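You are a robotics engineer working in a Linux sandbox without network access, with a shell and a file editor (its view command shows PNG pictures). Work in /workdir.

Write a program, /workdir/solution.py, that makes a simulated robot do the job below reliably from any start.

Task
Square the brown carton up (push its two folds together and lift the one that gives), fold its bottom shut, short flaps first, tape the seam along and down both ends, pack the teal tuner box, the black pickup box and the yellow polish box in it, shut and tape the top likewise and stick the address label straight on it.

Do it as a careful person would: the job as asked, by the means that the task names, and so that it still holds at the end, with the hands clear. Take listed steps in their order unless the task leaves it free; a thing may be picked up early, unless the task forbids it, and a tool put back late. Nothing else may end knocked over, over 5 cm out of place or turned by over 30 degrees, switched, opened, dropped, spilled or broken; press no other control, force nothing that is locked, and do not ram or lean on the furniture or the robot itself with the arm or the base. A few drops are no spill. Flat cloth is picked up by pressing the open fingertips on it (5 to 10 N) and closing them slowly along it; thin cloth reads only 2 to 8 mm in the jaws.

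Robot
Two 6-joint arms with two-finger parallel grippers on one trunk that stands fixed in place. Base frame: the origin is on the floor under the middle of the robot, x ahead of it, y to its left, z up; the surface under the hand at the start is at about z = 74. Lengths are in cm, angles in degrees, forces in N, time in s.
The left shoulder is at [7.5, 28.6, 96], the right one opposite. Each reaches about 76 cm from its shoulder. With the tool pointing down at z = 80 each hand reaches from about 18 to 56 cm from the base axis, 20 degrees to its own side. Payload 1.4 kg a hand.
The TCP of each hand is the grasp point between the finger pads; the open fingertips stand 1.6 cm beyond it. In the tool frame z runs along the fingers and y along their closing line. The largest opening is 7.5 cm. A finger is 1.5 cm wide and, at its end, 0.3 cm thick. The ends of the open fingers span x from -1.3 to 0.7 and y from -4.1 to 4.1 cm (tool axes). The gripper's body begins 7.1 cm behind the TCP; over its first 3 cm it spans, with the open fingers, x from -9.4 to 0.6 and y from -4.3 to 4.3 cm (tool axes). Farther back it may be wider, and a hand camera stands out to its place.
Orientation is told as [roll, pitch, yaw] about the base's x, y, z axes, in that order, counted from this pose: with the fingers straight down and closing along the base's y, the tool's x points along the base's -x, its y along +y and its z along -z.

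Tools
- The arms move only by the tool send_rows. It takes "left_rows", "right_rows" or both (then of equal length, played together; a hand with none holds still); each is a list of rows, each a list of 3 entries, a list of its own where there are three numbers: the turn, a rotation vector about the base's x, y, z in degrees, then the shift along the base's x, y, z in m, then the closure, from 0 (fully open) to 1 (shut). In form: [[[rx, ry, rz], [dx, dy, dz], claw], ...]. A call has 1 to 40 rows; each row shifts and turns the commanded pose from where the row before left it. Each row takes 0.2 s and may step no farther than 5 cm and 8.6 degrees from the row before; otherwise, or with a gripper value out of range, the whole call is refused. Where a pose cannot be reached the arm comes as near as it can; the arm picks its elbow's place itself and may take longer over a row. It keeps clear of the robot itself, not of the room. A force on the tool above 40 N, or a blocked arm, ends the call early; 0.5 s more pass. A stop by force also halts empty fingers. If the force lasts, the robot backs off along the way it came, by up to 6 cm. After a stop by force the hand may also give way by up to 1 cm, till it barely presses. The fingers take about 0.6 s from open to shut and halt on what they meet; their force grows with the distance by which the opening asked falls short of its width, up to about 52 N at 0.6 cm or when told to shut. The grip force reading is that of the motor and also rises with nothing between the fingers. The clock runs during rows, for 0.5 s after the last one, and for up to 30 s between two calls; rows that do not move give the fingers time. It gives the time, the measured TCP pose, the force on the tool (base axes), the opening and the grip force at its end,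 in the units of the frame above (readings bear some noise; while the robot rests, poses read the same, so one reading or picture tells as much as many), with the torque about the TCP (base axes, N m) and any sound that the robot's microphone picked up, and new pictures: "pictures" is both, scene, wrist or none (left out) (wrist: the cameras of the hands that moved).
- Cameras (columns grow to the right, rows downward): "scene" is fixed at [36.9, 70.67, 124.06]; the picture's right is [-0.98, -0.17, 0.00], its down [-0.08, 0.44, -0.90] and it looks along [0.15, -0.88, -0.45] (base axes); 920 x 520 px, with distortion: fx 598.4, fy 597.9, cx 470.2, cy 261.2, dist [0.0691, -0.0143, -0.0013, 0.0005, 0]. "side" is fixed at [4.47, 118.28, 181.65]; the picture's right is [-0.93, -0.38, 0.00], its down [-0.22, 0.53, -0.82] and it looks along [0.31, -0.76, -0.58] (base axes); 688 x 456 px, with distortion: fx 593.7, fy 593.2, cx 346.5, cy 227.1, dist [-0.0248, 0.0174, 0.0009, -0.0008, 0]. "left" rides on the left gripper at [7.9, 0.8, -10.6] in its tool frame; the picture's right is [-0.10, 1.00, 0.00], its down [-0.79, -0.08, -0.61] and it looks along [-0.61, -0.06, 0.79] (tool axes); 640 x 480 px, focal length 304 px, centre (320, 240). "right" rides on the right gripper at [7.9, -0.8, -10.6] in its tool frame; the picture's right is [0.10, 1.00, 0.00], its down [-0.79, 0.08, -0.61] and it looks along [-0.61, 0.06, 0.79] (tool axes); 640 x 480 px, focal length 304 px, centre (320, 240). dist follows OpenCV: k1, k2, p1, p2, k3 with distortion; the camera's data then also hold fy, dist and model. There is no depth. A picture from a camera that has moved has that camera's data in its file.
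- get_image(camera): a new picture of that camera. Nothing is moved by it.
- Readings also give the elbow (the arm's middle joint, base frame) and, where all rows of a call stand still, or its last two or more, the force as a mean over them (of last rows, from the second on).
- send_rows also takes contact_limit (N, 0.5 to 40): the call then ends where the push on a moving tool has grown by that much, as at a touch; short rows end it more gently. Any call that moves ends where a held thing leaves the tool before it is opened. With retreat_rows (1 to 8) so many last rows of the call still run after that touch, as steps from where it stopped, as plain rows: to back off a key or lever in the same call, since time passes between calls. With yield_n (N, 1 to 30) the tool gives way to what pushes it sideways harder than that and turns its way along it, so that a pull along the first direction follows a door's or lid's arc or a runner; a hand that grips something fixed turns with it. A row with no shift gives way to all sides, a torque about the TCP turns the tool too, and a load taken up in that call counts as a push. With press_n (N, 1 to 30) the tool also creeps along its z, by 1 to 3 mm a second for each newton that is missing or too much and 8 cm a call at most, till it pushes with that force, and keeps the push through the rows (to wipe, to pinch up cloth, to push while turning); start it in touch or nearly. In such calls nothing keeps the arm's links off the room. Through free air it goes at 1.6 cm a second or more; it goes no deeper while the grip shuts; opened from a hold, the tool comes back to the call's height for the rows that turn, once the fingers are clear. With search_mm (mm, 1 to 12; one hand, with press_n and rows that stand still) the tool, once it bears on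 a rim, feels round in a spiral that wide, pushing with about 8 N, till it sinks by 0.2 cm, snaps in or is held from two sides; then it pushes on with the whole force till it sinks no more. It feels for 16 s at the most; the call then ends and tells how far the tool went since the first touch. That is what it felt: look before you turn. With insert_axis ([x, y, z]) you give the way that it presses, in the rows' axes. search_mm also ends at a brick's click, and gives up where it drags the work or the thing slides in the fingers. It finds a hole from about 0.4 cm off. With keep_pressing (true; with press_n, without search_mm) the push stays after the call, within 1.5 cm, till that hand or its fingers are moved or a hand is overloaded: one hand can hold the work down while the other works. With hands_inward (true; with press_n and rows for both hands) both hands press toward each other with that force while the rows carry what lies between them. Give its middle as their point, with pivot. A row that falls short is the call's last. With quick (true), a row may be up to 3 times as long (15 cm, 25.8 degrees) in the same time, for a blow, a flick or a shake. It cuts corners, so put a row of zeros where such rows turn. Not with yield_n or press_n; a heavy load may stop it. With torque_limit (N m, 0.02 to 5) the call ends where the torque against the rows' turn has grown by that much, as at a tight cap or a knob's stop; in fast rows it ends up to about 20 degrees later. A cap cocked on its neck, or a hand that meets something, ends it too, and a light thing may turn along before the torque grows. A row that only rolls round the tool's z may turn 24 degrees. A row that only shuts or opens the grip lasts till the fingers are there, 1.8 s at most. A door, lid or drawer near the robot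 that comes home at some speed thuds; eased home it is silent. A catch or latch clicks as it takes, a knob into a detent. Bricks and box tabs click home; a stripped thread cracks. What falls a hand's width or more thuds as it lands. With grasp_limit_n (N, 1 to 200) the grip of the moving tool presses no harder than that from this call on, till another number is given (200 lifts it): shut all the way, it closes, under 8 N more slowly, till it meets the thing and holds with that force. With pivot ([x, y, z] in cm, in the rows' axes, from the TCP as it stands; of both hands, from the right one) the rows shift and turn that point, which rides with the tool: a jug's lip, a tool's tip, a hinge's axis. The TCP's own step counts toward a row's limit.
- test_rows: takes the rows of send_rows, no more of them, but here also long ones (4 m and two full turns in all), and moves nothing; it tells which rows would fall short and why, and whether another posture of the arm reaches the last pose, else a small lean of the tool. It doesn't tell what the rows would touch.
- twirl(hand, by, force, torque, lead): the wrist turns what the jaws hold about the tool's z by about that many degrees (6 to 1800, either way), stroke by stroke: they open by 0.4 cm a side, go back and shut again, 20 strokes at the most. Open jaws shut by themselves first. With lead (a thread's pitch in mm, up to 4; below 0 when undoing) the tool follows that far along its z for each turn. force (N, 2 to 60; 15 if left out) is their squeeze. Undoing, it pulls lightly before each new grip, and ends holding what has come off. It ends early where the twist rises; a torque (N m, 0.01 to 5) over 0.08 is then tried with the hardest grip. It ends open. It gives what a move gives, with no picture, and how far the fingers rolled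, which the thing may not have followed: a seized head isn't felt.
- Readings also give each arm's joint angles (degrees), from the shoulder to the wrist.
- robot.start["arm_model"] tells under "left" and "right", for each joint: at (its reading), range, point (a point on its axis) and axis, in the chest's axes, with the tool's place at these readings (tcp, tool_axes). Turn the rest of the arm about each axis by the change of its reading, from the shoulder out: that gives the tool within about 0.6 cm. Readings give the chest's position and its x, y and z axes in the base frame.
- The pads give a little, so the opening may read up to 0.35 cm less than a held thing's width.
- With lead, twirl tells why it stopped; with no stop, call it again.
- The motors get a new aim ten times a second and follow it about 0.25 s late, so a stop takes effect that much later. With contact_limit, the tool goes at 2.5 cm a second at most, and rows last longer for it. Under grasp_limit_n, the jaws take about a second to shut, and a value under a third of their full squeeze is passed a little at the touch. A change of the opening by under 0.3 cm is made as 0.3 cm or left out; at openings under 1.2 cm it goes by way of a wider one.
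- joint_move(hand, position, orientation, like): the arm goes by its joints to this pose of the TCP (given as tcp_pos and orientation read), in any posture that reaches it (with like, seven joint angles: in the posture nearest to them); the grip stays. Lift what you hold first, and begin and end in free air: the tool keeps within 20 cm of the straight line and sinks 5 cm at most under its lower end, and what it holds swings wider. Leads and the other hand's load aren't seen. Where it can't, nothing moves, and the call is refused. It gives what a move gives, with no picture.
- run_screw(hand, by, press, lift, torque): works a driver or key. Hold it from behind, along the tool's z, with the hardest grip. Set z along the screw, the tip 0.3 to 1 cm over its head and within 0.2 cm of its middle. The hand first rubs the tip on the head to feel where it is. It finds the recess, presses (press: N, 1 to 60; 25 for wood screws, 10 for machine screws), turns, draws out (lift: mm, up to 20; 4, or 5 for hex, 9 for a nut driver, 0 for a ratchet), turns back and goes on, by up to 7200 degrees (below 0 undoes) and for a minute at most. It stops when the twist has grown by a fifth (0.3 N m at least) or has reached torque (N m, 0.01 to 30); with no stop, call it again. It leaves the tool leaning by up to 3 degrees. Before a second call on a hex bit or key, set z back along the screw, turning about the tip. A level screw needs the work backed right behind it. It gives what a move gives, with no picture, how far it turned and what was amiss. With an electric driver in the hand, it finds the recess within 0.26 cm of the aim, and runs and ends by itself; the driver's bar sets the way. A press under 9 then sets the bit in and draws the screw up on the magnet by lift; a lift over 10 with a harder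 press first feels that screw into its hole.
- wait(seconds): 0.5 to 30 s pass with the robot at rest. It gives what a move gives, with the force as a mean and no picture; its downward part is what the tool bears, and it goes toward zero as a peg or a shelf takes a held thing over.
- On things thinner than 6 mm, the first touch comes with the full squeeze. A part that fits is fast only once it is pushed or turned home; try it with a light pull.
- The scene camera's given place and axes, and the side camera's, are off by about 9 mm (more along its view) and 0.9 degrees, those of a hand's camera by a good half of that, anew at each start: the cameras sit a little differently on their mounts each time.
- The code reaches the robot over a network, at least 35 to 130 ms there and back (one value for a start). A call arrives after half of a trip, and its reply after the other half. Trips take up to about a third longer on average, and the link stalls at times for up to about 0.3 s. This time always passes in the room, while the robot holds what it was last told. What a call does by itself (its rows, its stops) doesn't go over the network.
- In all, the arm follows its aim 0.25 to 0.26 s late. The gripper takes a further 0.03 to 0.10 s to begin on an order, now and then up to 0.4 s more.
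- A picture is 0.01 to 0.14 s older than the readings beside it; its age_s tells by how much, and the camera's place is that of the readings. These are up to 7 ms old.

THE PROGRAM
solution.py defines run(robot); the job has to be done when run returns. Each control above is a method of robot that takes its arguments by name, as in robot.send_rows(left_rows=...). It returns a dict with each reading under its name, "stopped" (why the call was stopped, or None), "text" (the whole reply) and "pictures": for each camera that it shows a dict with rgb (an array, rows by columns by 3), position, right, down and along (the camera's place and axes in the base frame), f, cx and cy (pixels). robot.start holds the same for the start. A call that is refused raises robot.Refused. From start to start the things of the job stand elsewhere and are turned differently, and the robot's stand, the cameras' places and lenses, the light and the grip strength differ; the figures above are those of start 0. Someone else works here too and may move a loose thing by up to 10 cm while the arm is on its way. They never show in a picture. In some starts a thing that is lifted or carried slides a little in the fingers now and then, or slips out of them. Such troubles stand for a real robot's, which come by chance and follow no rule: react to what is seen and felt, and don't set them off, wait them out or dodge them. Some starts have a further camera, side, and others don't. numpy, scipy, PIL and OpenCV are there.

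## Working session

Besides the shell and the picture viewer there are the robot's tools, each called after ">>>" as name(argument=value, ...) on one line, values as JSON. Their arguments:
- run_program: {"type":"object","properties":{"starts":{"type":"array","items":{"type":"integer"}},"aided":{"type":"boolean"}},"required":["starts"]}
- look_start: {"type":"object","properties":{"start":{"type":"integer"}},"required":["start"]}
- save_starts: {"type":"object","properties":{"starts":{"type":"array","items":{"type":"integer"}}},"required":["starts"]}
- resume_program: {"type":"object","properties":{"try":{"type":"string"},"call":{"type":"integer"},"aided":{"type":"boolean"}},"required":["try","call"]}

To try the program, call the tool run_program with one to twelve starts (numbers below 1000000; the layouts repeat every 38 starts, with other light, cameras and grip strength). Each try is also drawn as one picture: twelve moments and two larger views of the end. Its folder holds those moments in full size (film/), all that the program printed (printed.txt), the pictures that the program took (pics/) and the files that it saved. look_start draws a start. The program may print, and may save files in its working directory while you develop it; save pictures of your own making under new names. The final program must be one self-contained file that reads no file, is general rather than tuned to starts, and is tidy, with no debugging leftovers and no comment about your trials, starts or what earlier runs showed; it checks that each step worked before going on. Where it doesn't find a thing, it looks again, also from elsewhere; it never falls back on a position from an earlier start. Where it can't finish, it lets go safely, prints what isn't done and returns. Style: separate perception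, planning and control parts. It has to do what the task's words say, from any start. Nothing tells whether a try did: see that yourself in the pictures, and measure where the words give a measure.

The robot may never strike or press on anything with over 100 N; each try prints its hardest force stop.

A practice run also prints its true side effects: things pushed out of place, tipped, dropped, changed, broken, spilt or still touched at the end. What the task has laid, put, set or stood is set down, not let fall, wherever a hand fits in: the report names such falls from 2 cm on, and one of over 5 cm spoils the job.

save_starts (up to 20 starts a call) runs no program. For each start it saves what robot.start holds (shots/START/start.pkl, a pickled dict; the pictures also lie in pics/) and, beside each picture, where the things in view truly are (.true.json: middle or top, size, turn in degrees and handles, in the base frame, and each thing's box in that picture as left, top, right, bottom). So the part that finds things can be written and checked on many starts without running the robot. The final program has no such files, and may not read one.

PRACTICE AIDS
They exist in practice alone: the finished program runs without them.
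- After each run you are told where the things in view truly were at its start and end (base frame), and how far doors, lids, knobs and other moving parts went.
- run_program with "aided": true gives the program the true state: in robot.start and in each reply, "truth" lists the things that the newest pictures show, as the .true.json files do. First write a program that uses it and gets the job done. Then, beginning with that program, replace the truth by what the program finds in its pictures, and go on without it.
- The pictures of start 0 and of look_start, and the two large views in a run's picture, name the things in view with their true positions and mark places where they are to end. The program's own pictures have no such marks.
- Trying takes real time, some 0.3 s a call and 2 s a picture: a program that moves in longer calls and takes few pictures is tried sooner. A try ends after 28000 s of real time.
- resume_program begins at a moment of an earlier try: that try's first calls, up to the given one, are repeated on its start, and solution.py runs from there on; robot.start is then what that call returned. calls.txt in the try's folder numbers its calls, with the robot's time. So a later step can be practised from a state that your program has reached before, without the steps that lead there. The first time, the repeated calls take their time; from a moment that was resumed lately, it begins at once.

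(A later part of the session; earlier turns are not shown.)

```bash
cd /workdir && cat src/g_ctl.py src/h2_folding.py src/h3_taping.py
```

```text
# ---------------------------------------------------------------- control: moving the arms

OTHER = {"left": "right", "right": "left"}
JOINT_LAG = vec(0.07, 0.12, 0.08, 0.33, 0.27, 0.32)
JOINT_DROOP = vec(-0.07, 0.13, -0.02, -0.04, -0.05, -0.05)


class Arms:
    """Moves both arms in true coordinates, by way of their models."""

    def __init__(self, robot, room):
        self.robot, self.room, self.reply = robot, room, robot.start
        self.models = {hand: ArmModel(hand) for hand in SIDE}
        self.opening = {hand: self.gap(hand) for hand in SIDE}
        self.load = {hand: None for hand in SIDE}
        self.weight = {hand: (0.0, FINGERTIP) for hand in SIDE}
        self.lag = {hand: JOINT_DROOP for hand in SIDE}
        self.command, self.aim, self.trim, self.sounds, self.stopped = {}, {}, {}, [], set()
        for hand in SIDE:
            self.rebase(hand)

    def rebase(self, hand):
        """Finds the command that the robot holds for an arm from where that stands, if it presses on nothing."""
        q = self.readings(hand)
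        self.command[hand] = forward(hand, q + np.degrees(self.carrying(hand, q) / JOINT_STIFFNESS) + self.lag[hand] - JOINT_DROOP)
        self.trim[hand], self.aim[hand] = np.zeros(6), Aim(self.pose(hand), gap=self.opening[hand])

    def recalibrate(self, models):
        self.models = models
        for hand in SIDE:
            self.aim[hand] = Aim(self.pose(hand), gap=self.opening[hand])

    def readings(self, hand):
        return np.delete(np.array(self.reply[hand + "_joint angles"], float), 2)

    def angles(self, hand):
        """The readings, less what the gears give under the tool's load."""
        q = self.readings(hand)
        if not (self.weight[hand][0] or hand in self.aim and self.aim[hand].push.any()):
            return q
        own = weight_torques(hand, q)
        borne = np.radians(inverse(hand, self.command[hand]) - q - self.lag[hand] + JOINT_DROOP) * JOINT_STIFFNESS
        return q + gear_errors(own - borne) - gear_errors(own)

    def pose(self, hand):
        return self.models[hand].tool(self.angles(hand))

    def gap(self, hand):
        return float(self.reply[hand + "_finger_gap"])

    def force(self, hand):
        return np.array(self.reply[hand + "_force"], float)

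    def posture(self, hand):
        return Posture(hand, inverse(hand, self.pose(hand)), self.gap(hand), self.load[hand])

    def carrying(self, hand, q):
        weight, middle = self.weight[hand]
        return joint_torques(hand, q, Z * weight, forward(hand, q)(middle))

    def commands_for(self, hand, track):
        """The poses to command so that the soft, rubbing joints follow a list of aims."""
        commands, last = [self.command[hand]], self.models[hand].readings(self.aim[hand].pose)
        for aim in track:
            q = self.models[hand].readings(aim.pose)
            self.lag[hand], last = np.clip(self.lag[hand] + q - last, -JOINT_LAG, JOINT_LAG), q
            torques = joint_torques(hand, q, aim.push, forward(hand, q)(aim.point)) + self.carrying(hand, q)
            q = q + torques * JOINT_GIVE + self.lag[hand] + self.trim[hand] - JOINT_DROOP
            commands.append(forward(hand, np.clip(q, JOINT_LOW + 0.7, JOINT_HIGH - 0.7)))
        return commands

    def send(self, rows, options):
        """Returns whether all the rows ran."""
        try:
            self.reply = self.robot.send_rows(**rows, **options)
        except self.robot.Refused:
            return False
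        self.sounds += (self.reply.get("heard") or "").replace(",", " ").split()
        return not self.reply["stopped"] and "out of reach" not in self.reply["text"]

    def play(self, tracks, **options):
        """Plays lists of aims, one aim a row."""
        commands = {hand: self.commands_for(hand, track) for hand, track in tracks.items()}
        rows = {hand: [] for hand in tracks}
        for k in range(len(next(iter(tracks.values())))):
            steps = {hand: (poses[k + 1].p - poses[k].p, rotvec(poses[k + 1].R @ poses[k].R.T)) for hand, poses in commands.items()}
            parts = int(max(max(np.linalg.norm(shift) / 4.8, np.linalg.norm(spin) / 8.3) for shift, spin in steps.values())) + 1
            for hand, (shift, spin) in steps.items():
                if tracks[hand][k].gap is not None:
                    self.opening[hand] = tracks[hand][k].gap
                claw = float(np.clip(1 - self.opening[hand] / FULL_GAP, 0, 1))
                rows[hand] += [[(spin / parts).tolist(), (shift / parts / 100).tolist(), claw]] * parts
        count = len(next(iter(rows.values())))
        calls = math.ceil(count / 40)
        for k in range(calls):
            part = slice(k * count // calls, (k + 1) * count // calls)
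            if not self.send({hand + "_rows": rows[hand][part] for hand in rows}, options):
                for hand in tracks:
                    self.opening[hand] = FULL_GAP * (1 - rows[hand][part][0][2])
                self.take_stock(tracks)
                raise Halted(f"the {' or '.join(tracks)} arm was stopped")
        for hand, track in tracks.items():
            self.command[hand], self.aim[hand] = commands[hand][-1], track[-1].changed(gap=self.opening[hand])

    def take_stock(self, moved):
        """Notes what a stop has changed, in the hands that moved and in the one that it names."""
        why = self.reply["stopped"] or ""
        for hand in SIDE:
            if f"({hand} hand): the held thing left" in why:
                self.unload(hand)
            if hand in moved or f"({hand} hand)" in why:
                self.rebase(hand)
        self.stopped = set(SIDE)

    def move(self, goals, pace=2.5, rest=0, **options):
        """Moves along straight lines through a pose or aim, or a list of them, for each hand; pace is in cm a row."""
        goals = {hand: [g if isinstance(g, Aim) else Aim(g) for g in (goal if isinstance(goal, list) else [goal])]
                 for hand, goal in goals.items()}
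        tracks = {hand: [self.aim[hand]] for hand in goals}
        for k in range(max(map(len, goals.values()))):
            legs = {hand: (tracks[hand][-1], aims[min(k, len(aims) - 1)]) for hand, aims in goals.items()}
            length = max(max(a.pose.gap(b.pose)[0], a.pose.gap(b.pose)[1] / 3, np.linalg.norm(a.push - b.push) / 5)
                         for a, b in legs.values())
            count = max(1, math.ceil(length / pace))
            for hand, (a, b) in legs.items():
                tracks[hand] += [a.toward(b, (n + 1) / count) for n in range(count)]
        self.play({hand: track[1:] + track[-1:] * rest for hand, track in tracks.items()}, **options)

    def grip(self, hand, gap, **options):
        self.play({hand: [self.aim[hand].changed(gap=gap)] * 2}, **options)

    def withdraw(self, hand, distance):
        """Draws a hand back along its fingers, and up or inward as far as its arm needs."""
        aim, other = self.aim[hand], self.posture(OTHER[hand])
        goals = [aim.away(unit(Z * up - Y * SIDE[hand] * inward - aim.pose.R[:, 2]) * distance)
                 for up, inward in ((0, 0), (0, 0.3), (0.4, 0.3), (0.4, 0.6), (0.8, 0.9))]
        self.move({hand: max(goals, key=lambda goal: min(1.5, self.room.ease(hand, goal, other, ignore=[CARTON])))}, 2.0)

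    def travel(self, hand, goal, ignore=(), pace=4.0):
        """Takes one arm to an aim by a free way."""
        if joint_margin(hand, goal.pose) < 1:
            raise Trouble(f"a place is out of the {hand} arm's reach")
        way = [inverse(hand, self.aim[hand].pose)]
        way += self.room.route(hand, way[0], inverse(hand, goal.pose), max(self.gap(hand), goal.gap or 0),
                               self.posture(OTHER[hand]), self.load[hand], ignore)
        track = []
        for a, b in zip(way, way[1:]):
            shift, spin = forward(hand, a).gap(forward(hand, b))
            count = math.ceil(max(shift * 1.1, spin / 1.9, np.abs(b - a).max() / 2) / pace + 0.01)
            track += [Aim(forward(hand, a + (b - a) * (n + 1) / count)) for n in range(count)]
        track[len(track) // 3:] = [aim.changed(gap=goal.gap) for aim in track[len(track) // 3:]]
        self.trim[hand] = np.zeros(6)
        self.play({hand: track + [goal]})
        if hand in self.stopped and self.load[hand] is None:
            self.stopped.remove(hand)
            self.rebase(hand)
            self.move({hand: goal})

    def rest(self, hand):
        if np.greater(self.aim[hand].pose.gap(REST[hand].pose), (1, 3)).any():
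            self.travel(hand, REST[hand])

    def unload(self, hand):
        self.load[hand], self.weight[hand] = None, (0.0, FINGERTIP)

    def come_off(self, hand):
        """Draws a hand out of whatever it is at. It lets go first, unless it carries something."""
        if self.gap(hand) < 1.0:
            self.unload(hand)
        with contextlib.suppress(Halted):
            self.relax(hand)
        with contextlib.suppress(Halted):
            if self.load[hand] is None and self.opening[hand] < self.gap(hand) - 0.1:
                self.grip(hand, min(FULL_GAP, self.gap(hand) + 2.0))
        aim, other = self.aim[hand], self.posture(OTHER[hand])
        ways = [unit(Z * up - aim.pose.R[:, 2] * back) for up, back in ((1, 1), (0.3, 1), (1, 0), (1, -0.5), (0, 1))]
        goals = [aim.away(way * distance) for distance in (8, 4) for way in ways]
        for goal in sorted(goals, key=lambda goal: -min(1.5, self.room.ease(hand, goal, other, self.load[hand], [CARTON])))[:3]:
            with contextlib.suppress(Halted):
                return self.move({hand: goal}, 1.5)

    def place(self, hand):
        return self.pose(hand)(self.aim[hand].point)

    def miss(self, hand):
        return self.place(hand) - self.aim[hand].place

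    def relax(self, hand):
        """Stops a hand's push, where it is."""
        self.move({hand: self.aim[hand].away(self.miss(hand))}, 1.0)

    def strain(self, hand):
        q = self.readings(hand)
        carried = np.degrees(self.carrying(hand, q) / JOINT_STIFFNESS)
        return inverse(hand, self.command[hand]) - q - carried - self.trim[hand] - self.lag[hand] + JOINT_DROOP

    def felt(self, hand):
        """The force with which the tool pushes, from how far the joints give way."""
        q = self.readings(hand)
        give = [np.degrees(joint_torques(hand, q, axis, forward(hand, q)(self.aim[hand].point)) / JOINT_STIFFNESS) for axis in (X, Y, Z)]
        return np.linalg.lstsq((np.array(give) / JOINT_LAG).T, self.strain(hand) / JOINT_LAG, rcond=None)[0]

    def stray(self, hand):
        """By how much a hand misses its aim, other than along its push."""
        miss, push = self.miss(hand), self.aim[hand].push
        return miss - push * (push @ miss) / max(push @ push, 1e-6)

    def settle(self, *hands, within=0.15):
        """Makes up for what is left of the joints' friction and of a load's weight."""
        for _ in range(3):
            off = [hand for hand in hands if np.linalg.norm(self.stray(hand)) > within]
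            if not off:
                return
            for hand in off:
                goal = self.aim[hand].pose.shifted(self.miss(hand) - self.stray(hand))
                self.trim[hand] = np.clip(self.trim[hand] + 0.7 * (inverse(hand, goal) - inverse(hand, self.pose(hand))), -4, 4)
            self.play({hand: [self.aim[hand]] for hand in off})

    def look(self, hand, slack=9):
        picture = self.robot.get_image(camera=hand)["pictures"][hand]
        in_the_way = np.vstack([self.posture(OTHER[hand]).bulk, self.posture(hand).upper_arm])
        return View(hand, picture, self.angles(hand), self.gap(hand), self.models[hand], in_the_way, slack)


# ---------------------------------------------------------------- control: folding the flaps

FULL_GRIP = 200.0


class Folding(Skill):
    """Folds the four flaps of the carton's upper end in and holds them down."""

    def fold(self):
        """Goes on from the state in which the flaps were last seen, till the long ones lie half shut over the short ones."""
        near, far = self.eyes.flaps[1]
        if far < BENT:
            self.span()
        if min(near, far) < BENT:
            self.near_flap(self.far_flap(far if far >= BENT else 0))
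        self.eyes.standing(HALF_SHUT, FAR_BENT, SHORT_BENT)
        if self.eyes.flaps[1].min() < BENT:
            raise Trouble("the long flaps do not stay bent")

    def short_flaps(self):
        """Folds them in, one with each hand. Returns the aims of both."""
        arms = self.arms
        left, right = plan_short_flaps(self.room, self.eyes.carton)
        arms.travel("left", left[0])
        arms.travel("right", right[0])
        arms.move({"left": left[1], "right": right[1]})
        arms.settle(*SIDE)
        arms.move({"left": left[2:], "right": right[2:]}, 1.0)
        return left, right

    def span(self):
        """Folds the short flaps in, and leaves the open left hand holding them with a fingertip on each."""
        arms = self.arms
        left, right = self.short_flaps()
        arms.move({"left": [left[5].away(0), left[4].away(0), left[3].away(Z), left[3].away(Z * 5)]}, 1.2)
        carton = self.eyes.standing(ONE_SHUT, hands=["left"])
        arms.travel("left", span_aim(carton, 28, 0).away(Z * 4))
        arms.move({"left": span_aim(carton, 28, 0)}, 1.2)
        arms.settle("left")
        arms.move({"left": [span_aim(carton, *station) for station in ((45, 0.2), (60, 0.5), (76, 0.9), (93, 1.0))]}, 1.0)
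        seam = carton.pose.R[:, 0]
        arms.move({"left": arms.aim["left"].changed(push=-Z * 6, point=vec(0.7, 0, 1.6)),
                   "right": [right[7].away(shift) for shift in (0, Z * 2 - seam * 2, Z * 9 - seam * 6)]}, 1.5)
        self.eyes.standing(SHORT_SHUT, hands=["right"])
        if self.eyes.flaps[0].min() < 80:
            raise Trouble("the short flaps are not held down")

    def far_flap(self, start):
        """Bends the far long flap on from an angle, over the short ones; the right hand keeps hold of it. Returns that hand's aims."""
        arms = self.arms
        far = plan_far_flap(self.room, self.eyes.carton, start, arms.posture("left"))
        arms.travel("right", far[0])
        arms.move({"right": far[1]}, 1.2)
        arms.settle("right")
        arms.grip("right", 0.0, grasp_limit_n=FULL_GRIP)
        if arms.gap("right") < CARD / 3:
            raise Trouble("the hand does not get hold of the far flap")
        arms.move({"right": far[3:5]}, 1.0)
        if np.linalg.norm(arms.miss("right")) > 2.0:
            raise Trouble("the far flap is caught")
        arms.move({"right": far[5]}, 1.0)
        if not start:
            arms.withdraw("left", 12)
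        return far

    def near_flap(self, far):
        """Bends the near long flap down while the right hand braces the carton by the far one, and then the far one too."""
        arms, carton = self.arms, self.eyes.standing(FAR_BENT, hands=["left"])
        near = plan_near_flap(self.room, carton, far[5:])
        arms.travel("left", near[0])
        arms.move({"left": near[1]}, 1.2)
        arms.settle("left")
        against = [far[5].changed(push=far[5].push - aim.push * vec(0.9, 0.9, 0)) for aim in near[2:]]
        arms.move({"left": near[2:], "right": against}, 0.8)
        pin = near[-1].closed_on_point(1.0).changed(push=-Z * 11)
        arms.move({"left": pin}, 0.8)
        arms.move({"right": far[6:]}, 0.8, rest=15)
        arms.move({"right": [aim.away(0) for aim in (far[8], far[7], far[4].changed(gap=3.5))]}, 1.0)
        arms.withdraw("right", 5)
        arms.move({"left": [near[-1]] + [aim.away(0) for aim in near[7:4:-1]] + [near[5].away(Z * 4 + carton.pose.R[:, 1] * 2)]}, 1.2)

    def hold_down(self, taped):
        """Leaves the right hand pressing on the seam, which may bear some tape. Returns its aims for moving beside it."""
        arms = self.arms
        hold, aside = plan_hold(self.room, self.eyes.carton, max(self.eyes.flaps[1, 1], 48 * taped))
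        arms.rest("left")
        arms.travel("right", hold[0])
        arms.settle("right")
        arms.move({"right": hold[1:]}, 0.8)
        before = self.eyes.carton.pose
        shift, spin = before.gap(self.eyes.standing(SHUT, hands=["left"]).pose)
        if arms.miss("right")[2] > 1.2 or np.linalg.norm(arms.miss("right")) > 2.4 or shift > 1.5 or spin > 6 or not taped and self.eyes.flaps[1].min() < 65:
            raise Trouble("the flaps do not go down")
        return aside


# ---------------------------------------------------------------- control: the tape gun

HANDLE_GAP = (1.4, 2.6)
GUN_PLAY = (1.3, 11.0)
BRACING = 0.65


class Taping(Skill):
    """Works the tape gun with the left hand."""

    held = TAPING_GRASP

    def grasp(self, over, around):
        """Shuts the jaws on the handle, unless the gun no longer lies where it did. Returns whether they hold it."""
        arms = self.arms
        arms.travel("left", over)
        if not self.eyes.stays(GUN, "left"):
            return False
        arms.move({"left": around}, 1.5)
        arms.settle("left")
        arms.grip("left", 0.0, grasp_limit_n=FULL_GRIP)
        if not self.holds():
            self.let_go(around, over)
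        return self.holds()

    def holds(self):
        return HANDLE_GAP[0] < self.arms.gap("left") < HANDLE_GAP[1]

    def let_go(self, around, over):
        self.arms.move({"left": around}, rest=2)
        self.arms.move({"left": over}, 1.5)

    def swing(self, goals):
        """Drags the lying gun to one of some poses. Returns whether it did."""
        aims, goal = plan_swing(self.room, self.eyes.places[GUN], goals, self.arms.posture("right"))
        if not self.grasp(*aims[:2]):
            return False
        self.arms.move({"left": aims[3:-2]}, 1.5)
        self.let_go(*aims[-2:])
        self.eyes.note(GUN, goal)
        self.eyes.refresh(GUN, "left")
        return True

    def pick_up(self):
        """Turns the gun on the table till it can be taken as taping needs it, and grips it."""
        for _ in range(7):
            parks, gun = plan_parks(self.room, self.eyes.table), self.eyes.places[GUN]
            if taking_ease(self.room, gun) < min(0.8, taking_ease(self.room, parks[0]) - 0.7):
                self.swing(parks)
            elif self.grasp(*taking_aims(gun)):
                self.carry(TAPING_GRASP)
                return self.room.blocks.pop(GUN)
        raise Trouble("the hand does not get hold of the tape gun")

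    def sits(self, gripped):
        """Notes how the gun has slid in the jaws since a view of it. Returns whether it can still be worked with."""
        slip = self.eyes.slip(gripped)
        self.carry(TAPING_GRASP @ slip.inv())
        aims = sum(taping_strokes(self.eyes.carton, self.held).values(), [])
        return self.holds() and np.less(slip.gap(Pose()), GUN_PLAY).all() and min(aim.margin("left") for aim in aims) > 0

    def bring(self):
        """Takes the gun to the carton's right wall. If it slips on the way, it is laid down and taken anew."""
        arms = self.arms
        for _ in range(6):
            try:
                self.pick_up()
                gripped = arms.look("left")
                arms.move({"left": arms.aim["left"].away(Z * 7)}, 1.2)
                if self.sits(gripped):
                    arms.travel("left", taping_strokes(self.eyes.carton, self.held)["near"][0])
                    if self.sits(gripped):
                        return
            except Halted:
                arms.come_off("left")
            if arms.load["left"] is None:
                self.eyes.refresh(GUN, "left")
            else:
                self.lay_down()
        raise Trouble("the tape gun keeps slipping in the hand")

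    def carry(self, grasp):
        self.held, self.arms.load["left"], self.arms.weight["left"] = grasp, gun_load(grasp), (GUN_WEIGHT, grasp.inv()(GUN_MIDDLE))

    def lay_down(self):
        arms, parks = self.arms, plan_parks(self.room, self.eyes.table)
        over, around = taking_aims(parks[0], self.held)
        arms.travel("left", over.changed(gap=0.0))
        arms.settle("left")
        arms.move({"left": around.changed(gap=0.0, push=-Z * 3)}, 0.8)
        arms.unload("left")
        self.let_go(around, over)
        self.eyes.note(GUN, parks[0])
        self.eyes.refresh(GUN, "left")

    def stroke(self, aims, strict=True):
        """Takes the roller through some aims, the right hand bracing the carton. Returns whether tape was heard to unroll."""
        arms, earlier = self.arms, len(self.arms.sounds)
        braces = [arms.aim["right"].changed(push=-Z * HOLD_FORCE - aim.push * vec(BRACING, BRACING, 0)) for aim in aims]
        arms.move({"left": aims, "right": braces}, 0.7)
        if strict and np.linalg.norm(arms.miss("left")) > 2.8:
            raise Trouble("the roller has left its track")
        return "rip" in arms.sounds[earlier:]

    def tape(self, aside):
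        """Tapes the seam while the right hand holds the flaps down; aside are its aims for making way.
        Returns for each end whether the tape was heard to stick all the way there."""
        self.bring()
        arms, strokes = self.arms, taping_strokes(self.eyes.carton, self.held)
        arms.move({"left": strokes["near"]}, 1.0)
        arms.settle("left")
        first = [self.stroke(strokes[name]) for name in ("start", "up", "over")][:2]
        arms.settle("left", within=0.25)
        for name in ("land", "on"):
            self.stroke(strokes[name])
        arms.move({"right": aside}, 1.0)
        for name in ("along", "beyond"):
            self.stroke(strokes[name])
        arms.settle("left", within=0.25)
        last = [self.stroke(strokes[name]) for name in ("meet", "down")]
        self.cut(strokes)
        arms.move({"right": aside[-2]}, 1.5)
        return all(first), all(last)

    def cut(self, strokes):
        """Tips the blade on to the tape till it is heard to part."""
        for name in ("cut", "cut again", "cut again"):
            self.stroke(strokes[name], strict=False)
            if [sound for sound in self.arms.sounds if sound in ("rip", "snap")][-1:] != ["rip"]:
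                return
```

```bash
cd /workdir && cat src/f2_clamp.py && sed -n '/^class Carrying/,$p' src/h1_carton.py && sed -n '/^# .*label/,$p' src/f2_boxes.py
```

```text
# ---------------------------------------------------------------- planning: carrying the carton between both hands

CARTON_FORCE = 11.0
BITE = 2.8
REARING = 28
END_FACE = WALL_HALF[0] + CARD / 2
GRIPPING_CORNERS = (vec(0.27, 0.75, 0.6), vec(0.3, 0.55, 0.78), vec(0.05, 0.8, 0.6), vec(0.45, 0.65, 0.61), vec(0.3, 0.85, 0.43))


def clamp_options(hand, stations):
    """Ways for a shut hand to press on an end wall. Its tip grips with a corner of a finger's back, and slips when set on squarely."""
    inward = -SIDE[hand] * X
    for (rank, facing), back, side in itertools.product(enumerate(GRIPPING_CORNERS), (1, -1), range(0, 360, 10)):
        axes = turn(X, side) @ tool_axes(inward, Z) @ tool_axes(unit(facing * (1, back, 1)), X).T
        yield rank / 10, [Aim.at(line(-inward * (END_FACE + out)), line.R @ axes, vec(0.7, 0.25 * back, 1.6), line.R @ inward * force, 0.0)
                          for line, out, force in stations]


def plan_clamp(room, ways):
    """Of some ways (lines between the hands, and the carton at their end) the first that both hands can take: their aims, and that carton."""
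    for lines, carton in ways:
        stations = ([(lines[0], out, 0) for out in (2.2, 0.6, -0.1)] + [(line, 0, CARTON_FORCE) for line in lines]
                    + [(lines[-1], out, 0) for out in (0, 2.2)])
        touched = [[Block(line, (2 * END_FACE, 30, 30))] for line, _, _ in stations]
        with contextlib.suppress(Trouble):
            return {hand: room.choose(hand, clamp_options(hand, stations), ignore=[CARTON], touched=touched, least=0.5, enough=2.0)
                    for hand in SIDE}, carton
    raise Trouble("the hands have no room to take the carton")


def level(pose, across, height):
    """A level line along a pose's x, at a distance across it and a height over the table."""
    return Pose((*pose(0, across, 0)[:2], TABLE_Z + height), turn(Z, pose.yaw))


def outline(block):
    return Shape().solid(block, None, 3.0).rims


def free_places(room, start, goal, below, shear=0.0):
    """The standing carton at those frames from a goal back to a start where it has room."""
    cartons = [standing(start.toward(goal, share), below, shear) for share in (1, 0.75, 0.5, 0.25, 0)]
    return [carton for carton in cartons[:-1] if room.space(outline(carton.hull()), [CARTON]) > 1.2] + cartons[-1:]


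def rearing(tube, angle):
    """The lying tube, tipped up about the edge of its far end."""
    edge = tube.wall(1, -1)(0, -OPEN_HEIGHT, CARD / 2)
    return Carton(tube.pose.turned(tube.pose.R[:, 0], -angle, edge), tube.shear)


def righting(start, end):
    """The tube on its way from one pose to another, its lowest corner a little over the table."""
    for share in (0.2, 0.4, 0.6, 0.8, 1.0):
        carton = Carton(start.pose.toward(end.pose, share), start.shear)
        yield Carton(carton.pose.shifted(Z * (TABLE_Z + 2.2 - carton.hull().corners()[:, 2].min())), start.shear)


def rearing_options(tube, end):
    """Ways to hook the lower finger under the lying tube's uppermost flap, close the jaws on the flap as it rises into
    line with them, and set the tube on its end."""
    carried = list(righting(rearing(tube, REARING), end))
    for slope in (25, 35, 45, 55):
        hooked = [(rearing(tube, REARING * share), slope * (1 - share)) for share in (0, 0.15, 0.4, 0.7, 1)]
        for camera, tilt, along in itertools.product((1, -1), (0, -15, 15, -30), (0, -3, 3, -5.5, 5.5)):
            def aim(carton, askew=0, gap=0.0, slack=0.0):
                flap = carton.flap(1, 1, 0)
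                axes = flap.R @ turn(X, askew) @ turn(Z, tilt * camera) @ tool_axes(-Y, X * camera)
                lower = -np.sign(axes[:, 1] @ flap.R[:, 2])
                return Aim.at(flap(along, FLAP, -CARD / 2), axes, vec(0, lower * (max(gap, CARD) / 2 - slack), 1.6 - BITE), gap=gap)

            about, down = aim(tube, slope, FULL_GAP, 3.2 - slope / 30), aim(end)
            yield slope / 50 + abs(tilt) / 40 + abs(along) / 8, {
                "near": [about.away(-about.pose.R[:, 2] * 4)], "about": [about],
                "hook": [aim(carton, askew, BITE * math.tan(math.radians(askew)) + 0.6) for carton, askew in hooked],
                "carry": [aim(carton) for carton in carried], "down": [down], "off": [down.changed(gap=4.0).away(-down.pose.R[:, 2] * 5)]}


def plan_standing_up(room, tube, goal):
    """A hand, its aims that set the lying tube on its top end as near to a level frame as they can, and the carton there."""
    ends = itertools.product((0, 180, 25, 155, 50, 130, 75, 105), (0, -3, -6), (0, -4, 4))
    best, plan = -math.inf, None
    for cost, spin, back, aside in sorted((abs(wrap(spin, 180)) / 60 - back / 8 + abs(aside) / 8, spin, back, aside) for spin, back, aside in ends):
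        end = standing(goal.shifted((back, aside, 0)) @ Pose(R=turn(Z, spin - 180)), OPEN_HEIGHT, tube.shear)
        if best > 1.2 - cost or abs(wrap(end.pose.yaw - tube.pose.yaw)) > 110:
            continue
        space = room.space(np.vstack([outline(carton.hull()) for carton in (*righting(rearing(tube, REARING), end), end)]), [CARTON])
        for hand in SIDE:
            ease, stages = room.rank(hand, rearing_options(tube, end), REST[OTHER[hand]].posture(OTHER[hand]), ignore=[CARTON], enough=1.6)
            if min(ease, space + 0.5) - cost > best:
                best, plan = min(ease, space + 0.5) - cost, (hand, stages, end.faced())
    if plan is None:
        raise Trouble("the hands have no room to stand it up")
    return plan


def plan_lift(room, carton, goal):
    """The carton, taken near its top, is lifted a little and carried as far toward a level frame as can be."""
    height = carton.below + SHUT_HEIGHT - 2.8
    return plan_clamp(room, [([level(carton.pose.toward(there.pose, share), 0, height + lift) for share, lift in ((0, 0), (0, 1.2), (1, 1.2), (1, 0))], there)
                             for there in free_places(room, carton.ground, goal, carton.below)[:-1]])


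def swivel_options(carton, side, spin):
    """Ways for a shut hand to push on one long wall near its end, and to follow it as the carton turns on the spot."""
    for lean, swing, twist in itertools.product((30, 45, 60), (0, -25, 25, -50, 50), range(0, 360, 45)):
        def aim(share, out, force=0.0):
            wall = Carton(carton.pose @ Pose(R=turn(Z, spin * share)), 0, carton.below).wall(1, side)
            axes = wall.R @ turn(Y, swing) @ turn(X, lean) @ tool_axes(-Y, X) @ turn(Z, twist)
            return Aim.at(wall(8.5 * np.sign(spin), 0.5, CARD / 2 + 0.5 + out), axes, FINGERTIP, -wall.R[:, 2] * force, 0.0)

        yield abs(lean - 45) / 50 + abs(swing) / 60, [aim(0, 2.2), aim(0, 0.3)] + [aim(share, 0, 2) for share in (0, 0.35, 0.7, 1)] + [aim(1, 2.5)]


def plan_swivel(room, carton, spin, above):
    """Both hands' aims that turn the standing carton on the spot, and the carton afterwards."""
    cartons = [Carton(carton.pose @ Pose(R=turn(Z, spin * share)), 0, carton.below) for share in (0, 0, 0, 0.35, 0.7, 1, 1)]
    return {hand: room.choose(hand, swivel_options(carton, SIDE[hand], spin), ignore=[CARTON], touched=[[at.hull(above)] for at in cartons],
                              least=0.3, enough=1.5) for hand in SIDE}, cartons[-1]


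ROLLING = ((2, 9.1, 0), (0.5, 11.5, 25), (-1.5, 13.2, 50), (-2.5, 14, 80), (-2.5, 15.5, 120))
LANDING = ((10, 15.5, 145), (7.5, 13.7, 145), (3.6, 12.8, 158), (0.4, 11.2, 170), (-2, 9.3, 180))


def plan_turning_over(room, carton, goal):
    """The carton, taken low and to one side, rolls over as it is lifted, and is let down about the edge of its bottom."""
    ways = []
    for short, side in itertools.product((0, 3, 6, 9), (1, -1)):
        end = standing(goal @ Pose(-Y * side * short), SHUT_HEIGHT)
        lines = [level(at.pose, side * across, height) for at, stations in ((carton, ROLLING), (end, LANDING)) for across, height, _ in stations]
        hull = carton.hull(SHUT_HEIGHT).on(lines[0].inv())
        swept = np.vstack([outline(hull.on(line @ Pose(R=turn(X, side * roll)))) for line, (_, _, roll) in zip(lines, ROLLING + LANDING)])
        ways.append((min(room.space(swept, [CARTON]), 1.5), lines, end))
    return plan_clamp(room, [way[1:] for way in sorted(ways, key=lambda way: -way[0]) if way[0] > -0.5])


def lifting_options(cartons):
    """Ways to pinch the edge of a long flap and take the carton through a list of poses, hanging from it."""
    for side, camera, tilt, along in itertools.product((1, -1), (1, -1), (0, -15, 15, -30, 30, -45, 45), (0, -3, 3)):
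        grasp = Pose((along, FLAP - 1.8, 0), turn(Z, tilt) @ tool_axes(-Y, X * camera))
        held = [Aim(carton.flap(1, side, 0) @ grasp, gap=0.0) for carton in cartons]
        about, down = held[0].changed(gap=4.0), held[-1]
        yield abs(tilt) / 60 + abs(along) / 10, {
            "near": [about.away(-about.pose.R[:, 2] * 5)], "about": [about], "carry": [aim.away(Z * 2) for aim in held],
            "down": [down], "off": [down.changed(gap=4.0).away(-down.pose.R[:, 2] * 5)]}


def plan_shift(room, carton, places):
    """A hand, and its aims that take the carton by a flap to the first of some places that they can; and the carton there."""
    for there in places:
        cartons = [Carton(carton.pose.toward(there.pose, share), carton.shear, carton.below) for share in np.linspace(0, 1, 4)]
        plans = [(*room.rank(hand, lifting_options(cartons), REST[OTHER[hand]].posture(OTHER[hand]), ignore=[CARTON], enough=2.0), hand)
                 for hand in SIDE]
        _, aims, hand = max(plans, key=lambda plan: plan[0])
        if aims:
            return hand, aims, cartons[-1]
    raise Trouble("the hands have no room to move the carton")
class Carrying(Skill):
    """Moves the opened carton, by a flap or pressed between both hands."""

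    def clamp(self, aims):
        """Takes both hands through their aims at the end walls, as long as they hold the carton between them."""
        arms = self.arms

        def go(part, pace):
            arms.move({hand: aims[hand][part] for hand in SIDE}, pace)

        for hand in SIDE:
            arms.travel(hand, aims[hand][0])
        go(1, 1.2)
        arms.settle(*SIDE)
        go(slice(2, 4), 0.4)
        for k in range(4, len(aims["left"]) - 2, 2):
            if abs(self.spread() - 2 * END_FACE) < 1.8:
                go(slice(k, min(k + 2, len(aims["left"]) - 2)), 1.0)
        arms.move({hand: [aim.away(-unit(aim.push) * out) for out in (0, 2.5)] for hand, aim in arms.aim.items()}, 0.7)

    def stand_up(self, goal):
        """Sets the lying tube on its top end, as near to a level frame as can be."""
        arms, eyes = self.arms, self.eyes
        hand, stages, carton = plan_standing_up(self.room, eyes.carton, goal)
        arms.rest(OTHER[hand])
        arms.travel(hand, stages["near"][0])
        arms.move({hand: stages["about"]}, 1.2)
        arms.settle(hand)
        arms.move({hand: stages["hook"][0]}, 0.5, rest=2, grasp_limit_n=FULL_GRIP)
        arms.move({hand: stages["hook"][1:]}, 1.0)
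        arms.grip(hand, 0.0)
        self.set_down(hand, stages, carton)

    def set_down(self, hand, stages, carton):
        """Carries the carton by the flap that a hand holds, lets it down and looks at it."""
        arms = self.arms
        arms.move({hand: stages["carry"]}, 1.2)
        arms.settle(hand)
        arms.move({hand: stages["down"]}, 0.7)
        arms.grip(hand, stages["off"][0].gap)
        arms.move({hand: stages["off"]}, 1.5)
        self.eyes.expect(carton)
        self.eyes.standing(SHORT_BENT if self.eyes.flaps[0].min() > BENT else UPRIGHT)

    def shift(self, goal):
        """Brings the standing carton to a level frame, hanging from one of its upper flaps."""
        arms, eyes = self.arms, self.eyes
        for _ in range(4):
            cartons = free_places(self.room, eyes.carton.ground, goal, eyes.carton.below)
            shift, spin = eyes.carton.pose.gap(cartons[0].pose)
            if shift < 1.0 and spin < 3:
                return
            hand, stages, carton = plan_shift(self.room, eyes.carton, cartons[:-1])
            arms.rest(OTHER[hand])
            arms.travel(hand, stages["near"][0])
            arms.move({hand: stages["about"]}, 1.2)
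            arms.settle(hand)
            arms.grip(hand, 0.0, grasp_limit_n=FULL_GRIP)
            self.set_down(hand, stages, carton)

    def swivel(self, spin, *states):
        """Turns the standing carton on the spot."""
        arms, eyes = self.arms, self.eyes
        aims, carton = plan_swivel(self.room, eyes.carton, spin, flap_height(eyes.flaps[1].min()))
        for hand in SIDE:
            arms.travel(hand, aims[hand][0])
        arms.settle(*SIDE)
        arms.move({hand: aims[hand][1:] for hand in SIDE}, 0.6)
        eyes.expect(carton)
        eyes.standing(*states)

    def take(self, plan, goal, *states):
        """Carries the carton between both hands by a plan; one that stands where they have no room to take it is turned first."""
        for _ in range(3):
            try:
                aims, carton = plan(self.room, self.eyes.carton, goal)
            except Trouble:
                self.swivel(np.clip(wrap(goal.yaw + 4 - self.eyes.carton.pose.yaw, 180), 7, 25), *states)
            else:
                self.clamp(aims)
                return self.eyes.expect(carton)
        raise Trouble("the hands have no room to take the carton")

    def lift_to(self, goal, *states):
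        """Brings the carton back to a level frame if it has been pushed off it."""
        shift, spin = self.eyes.carton.ground.gap(goal)
        if shift > 2.5 or spin > 5:
            self.take(plan_lift, goal, *states)
            self.eyes.standing(*states)

    def turn_over(self, goal):
        """Turns the carton from its open top on to its shut bottom, at a level frame."""
        carton = self.take(plan_turning_over, goal, SHUT)
        if self.eyes.inspect(TURNING_FORMS, carton.ground).below != SHUT_HEIGHT:
            raise Trouble("it has not turned over")
# ---------------------------------------------------------------- planning: the boxes and the label

BERTHS = {"teal tuner box": (4.2, 0.0, (14, 17, 20)), "black pickup box": (-4.5, 0.0, (17, 20)),
          "yellow polish box": (-3.8, 3.5, (6, 11, 14))}
FLOOR = 2 * CARD - SHUT_HEIGHT
BOX_PLAY = 1.7


def box_grasps(size):
    """Poses of the tool in a box's frame, with its jaws across the box and its fingers leaning from the camera's side."""
    for lean, along in itertools.product((10, 16, 22, 30, 38), (0, -1.5, 1.5)):
        yield abs(lean - 20) / 100 + abs(along) / 8, Pose((along, 0, size[2] / 2 - 1.1), tool_axes(turn(Y, -lean) @ -Z, -X))


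def berth_options(carton, name, size, grasp):
    """Ways to lower a box into the carton and to draw the open hand out. The hand leans away from the near wall."""
    across, height, rolls = BERTHS[name]
    side = np.sign(across)
    for along, roll, rise in itertools.product((1.5, 3, 4.2, 0), rolls, (0, 10, 20)):
        edge = vec(along, across - side * size[1] / 2, FLOOR + height)
        berth = Pose((along, across, FLOOR + height + size[2] / 2)).turned(X, side * roll, edge)
        over = Pose((along / 2, across / 3, OPEN_HEIGHT + size[2] / 2 + 2), turn(Y, -rise))
        rim = Pose((along, across / 3, OPEN_HEIGHT - 4), turn(Y, -rise / 2))
        clear = berth.shifted(vec(0, -side * 0.4, 5.2 - 0.8 * height))
        way = [Aim(carton.pose @ pose @ grasp, gap=size[1]) for pose in (over, rim, clear, berth.toward(clear, 0.3), berth)]
        yield rise / 100 + roll / 60, way + [aim.changed(gap=size[1] + 1.2) for aim in way[::-1]]


def plan_berths(room, carton, flaps, name, other):
    """The grasps by which the right hand can lower a box into the carton, with its ease, a penalty and its aims for each."""
    berths, size, walls = [], room.size(name), carton.blocks(*np.clip(flaps - 2, 0, 6))
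    for penalty, grasp in box_grasps(size):
        ease, aims = room.rank("right", berth_options(carton, name, size, grasp), other, ignore=[CARTON], touched=[walls] * 10,
                               least=0.5, enough=1.4)
        if aims:
            berths.append((ease, penalty + 2 * (1.4 - ease), grasp, aims))
    return sorted(berths, key=lambda berth: berth[1])


def pick_options(box, grasp, rolls):
    """Ways to come down round a box; the hand may roll a little against it."""
    for half, roll in itertools.product((0, 180), rolls):
        pose = box.pose @ Pose((0, 0, abs(roll) / 40), turn(Z, half) @ turn(X, roll)) @ grasp
        around = Aim(pose, gap=min(FULL_GAP, box.size[1] + BOX_PLAY + abs(roll) / 20))
        yield abs(roll) / 12, [around.away(pose.R @ grasp.R.T @ Z * 5), around, around.changed(gap=box.size[1]).away(Z * 7)]


def plan_packing(room, berths, name, pose, other, least=0.9):
    """A grasp on a box, and the right hand's aims that pick it up and that put it into the carton; or None."""
    box, rolls = Block(pose, room.size(name)), (0, -10, 10, -20, 20)[:1 if least > 0.5 else 5]
    beside = [block for near in BOXES if near != name for block in room.blocks.get(near, ())]
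    best, plan = -math.inf, None
    for _, penalty, grasp, berth in (berth for berth in berths if berth[0] >= least):
        ease, pick = room.rank("right", pick_options(box, grasp, rolls), other, ignore=(*BOXES, "table"), touched=[beside] * 3,
                               least=max(least, best + penalty), enough=1.4)
        if pick:
            best, plan = ease - penalty, (grasp, pick, berth)
    return plan


def nudge_options(box, there):
    """Ways to slide a box to another pose; the fingertips press behind its middle, lest it tip."""
    back = Pose(unit(box.pose.p - there.p) * 0.6 + Z * box.size[2] / 2)
    for lean, twist in itertools.product((12, 22, 32, 42, 50), range(0, 360, 20)):
        axes = turn(Z, twist) @ turn(Y, -lean) @ TOOL_DOWN
        yield lean / 60 + abs(axes[1, 1]) / 2, drag_stages(back @ box.pose, back @ there, axes, 1.6)


def plan_nudge(room, table, berths, name, pose, other):
    """The right hand's aims that slide a box to where it has room to take it, and the box's pose there; or None."""
    box, ends = Block(pose, room.size(name)), []
    rims = outline(box)
    for distance, heading in itertools.product((3, 6, 9), range(0, 360, 45)):
        shift = pose.R @ turn(Z, heading) @ X * distance
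        now, *later = (room.space(rims + shift * share, [name]) for share in (0, 0.3, 0.6, 1))
        if min(later) > min(1.0, now - 0.1) and table.distances(rims + shift - Z * 10).max() < 0:
            ends.append((distance / 3 - min(later[-1], 3) / 2, pose.shifted(shift)))
    for _, there in sorted(ends, key=lambda end: end[0]):
        if plan_packing(room, berths, name, there, other, 1.25):
            stages = room.rank("right", nudge_options(box, there), other, ignore=(name, "table"), least=0.4, enough=2.0)[1]
            if stages:
                return stages, there
    return None


def box_balls(size):
    return np.array([(x * (size[0] / 2 - 1.6), y * (size[1] / 2 - 1.6), 0, size[2] / 2 + 0.3) for x in np.linspace(-1, 1, 4) for y in (-1, 1)])


LABEL_HOLD = vec(-LABEL_SIZE[0] / 2 + 0.5, 0.0, 0.0)
PAD = vec(0.0, 0.0, 0.6)


def label_grasp(pitch, camera, swing=0):
    """The tool's pose in the label's frame, whose x leads from the free end along it. The jaws stand one over the other."""
    axes = turn(Y, pitch) @ turn(Z, swing) @ tool_axes(X, camera * Y)
    return Pose(LABEL_HOLD - axes @ PAD, axes)


def peel_options(label, camera, swing):
    """Ways to take the label by its free end and draw it off the feeder."""
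    for pitch in (10, 20, 30):
        around = Aim(label @ label_grasp(pitch, camera, swing), point=PAD, gap=2.4)
        along, held = label.R[:, 0], around.changed(gap=0.0)
        yield pitch / 40, [around.away(-around.pose.R[:, 2] * 4), around, held.away(Z * 1.5 - along * 2), held.away(Z * 8 - along * 6)]


def lay_options(spot, camera, swing):
    """Ways to lower the label on a spot, far end first, and to draw the jaws off it."""
    reach = LABEL_SIZE[0] / 2 - LABEL_HOLD[0] - 0.1
    for pitch in (24, 30, 36):
        aims = []
        for height, share in ((9.5, 0.0), (6.0, 0.0), (3.5, 0.3), (2.8 * math.sin(math.radians(pitch)) + 0.3, 1.0)):
            back = reach - math.sqrt(reach ** 2 - min(height, 6.0) ** 2)
            aims.append(Aim(spot @ label_grasp(20 + share * (pitch - 20), camera, swing).shifted(vec(back, 0, height)), point=PAD, gap=0.0))
        ajar = aims[-1].changed(gap=1.0)
        yield pitch / 60, aims + [ajar, ajar.away(spot.R @ vec(-3, 0, 0.6)), ajar.away(spot.R @ vec(-6, 0, 5))]


def dab_options(spot, places, force=7.0):
    """Ways for the shut left hand to press on places of a spot, three aims for each."""
    for lean, azimuth, twist in itertools.product((10, 20, 30), range(-90, 91, 30), range(0, 360, 45)):
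        axes = spot.R @ turn(Z, azimuth) @ turn(Y, lean) @ turn(Z, twist) @ TOOL_DOWN
        corner = vec(-0.3 - np.sign(round(axes[2, 0], 3)), 0, 1.6)
        down = [Aim.at(spot(*place, 0), axes, corner, -Z * force, 0.0) for place in places]
        yield lean / 40 + (corner[0] < 0) / 2, [aim for dab in down for aim in (dab.away(Z * 1.2), dab, dab.away(Z * 1.2))]


LABEL_OFFSET = 3.2
LABEL_BALLS = np.array([(x, y, -drop, 2.0) for x, drop in ((-1, 0.5), (3.5, 2.5)) for y in (-2, 2)])
DAB_ROWS = [[(x, y) for y in (0, -2.6, 2.6)] for x in (4.4, 1.5, -1.5, -4.4)]


def plan_label(room, carton, label, other):
    """The right hand's grasp on the label, its aims for peeling it, and the spot on one long flap where it is to lie."""
    best, plan, lid = -math.inf, None, [[carton.hull(SHUT_HEIGHT)]] * 7
    for camera, swing in itertools.product((1, -1), (0, -20, 20, -40, 40)):
        ease, peel = room.rank("right", peel_options(label, camera, swing), other, ignore=[LABEL], enough=2.0)
        for half, side in itertools.product((0, 180), (1, -1)) if peel else ():
            spot = carton.pose @ Pose((0, side * LABEL_OFFSET, SHUT_HEIGHT), turn(Z, half))
            more = room.rank("right", lay_options(spot, camera, swing), ignore=[CARTON], touched=lid, least=0.2, enough=2.0)[0]
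            if min(ease, more) - abs(swing) / 25 > best:
                best, plan = min(ease, more) - abs(swing) / 25, ((camera, swing), peel, spot)
    if plan is None:
        raise Trouble("the hand has no room to take it")
    return plan


def plan_laying(room, carton, spot, style):
    """The right hand's aims that lay the label, and the left hand's that press its far half on meanwhile."""
    lay = room.choose("right", lay_options(spot, *style), ignore=[CARTON], touched=[[carton.hull(SHUT_HEIGHT)]] * 7, least=0.2)
    holder = Sweep([aim.posture("right") for aim in lay[3:]])
    return lay, room.choose("left", dab_options(spot, [row[0] for row in DAB_ROWS[:2]]), holder, ignore=[CARTON])
```

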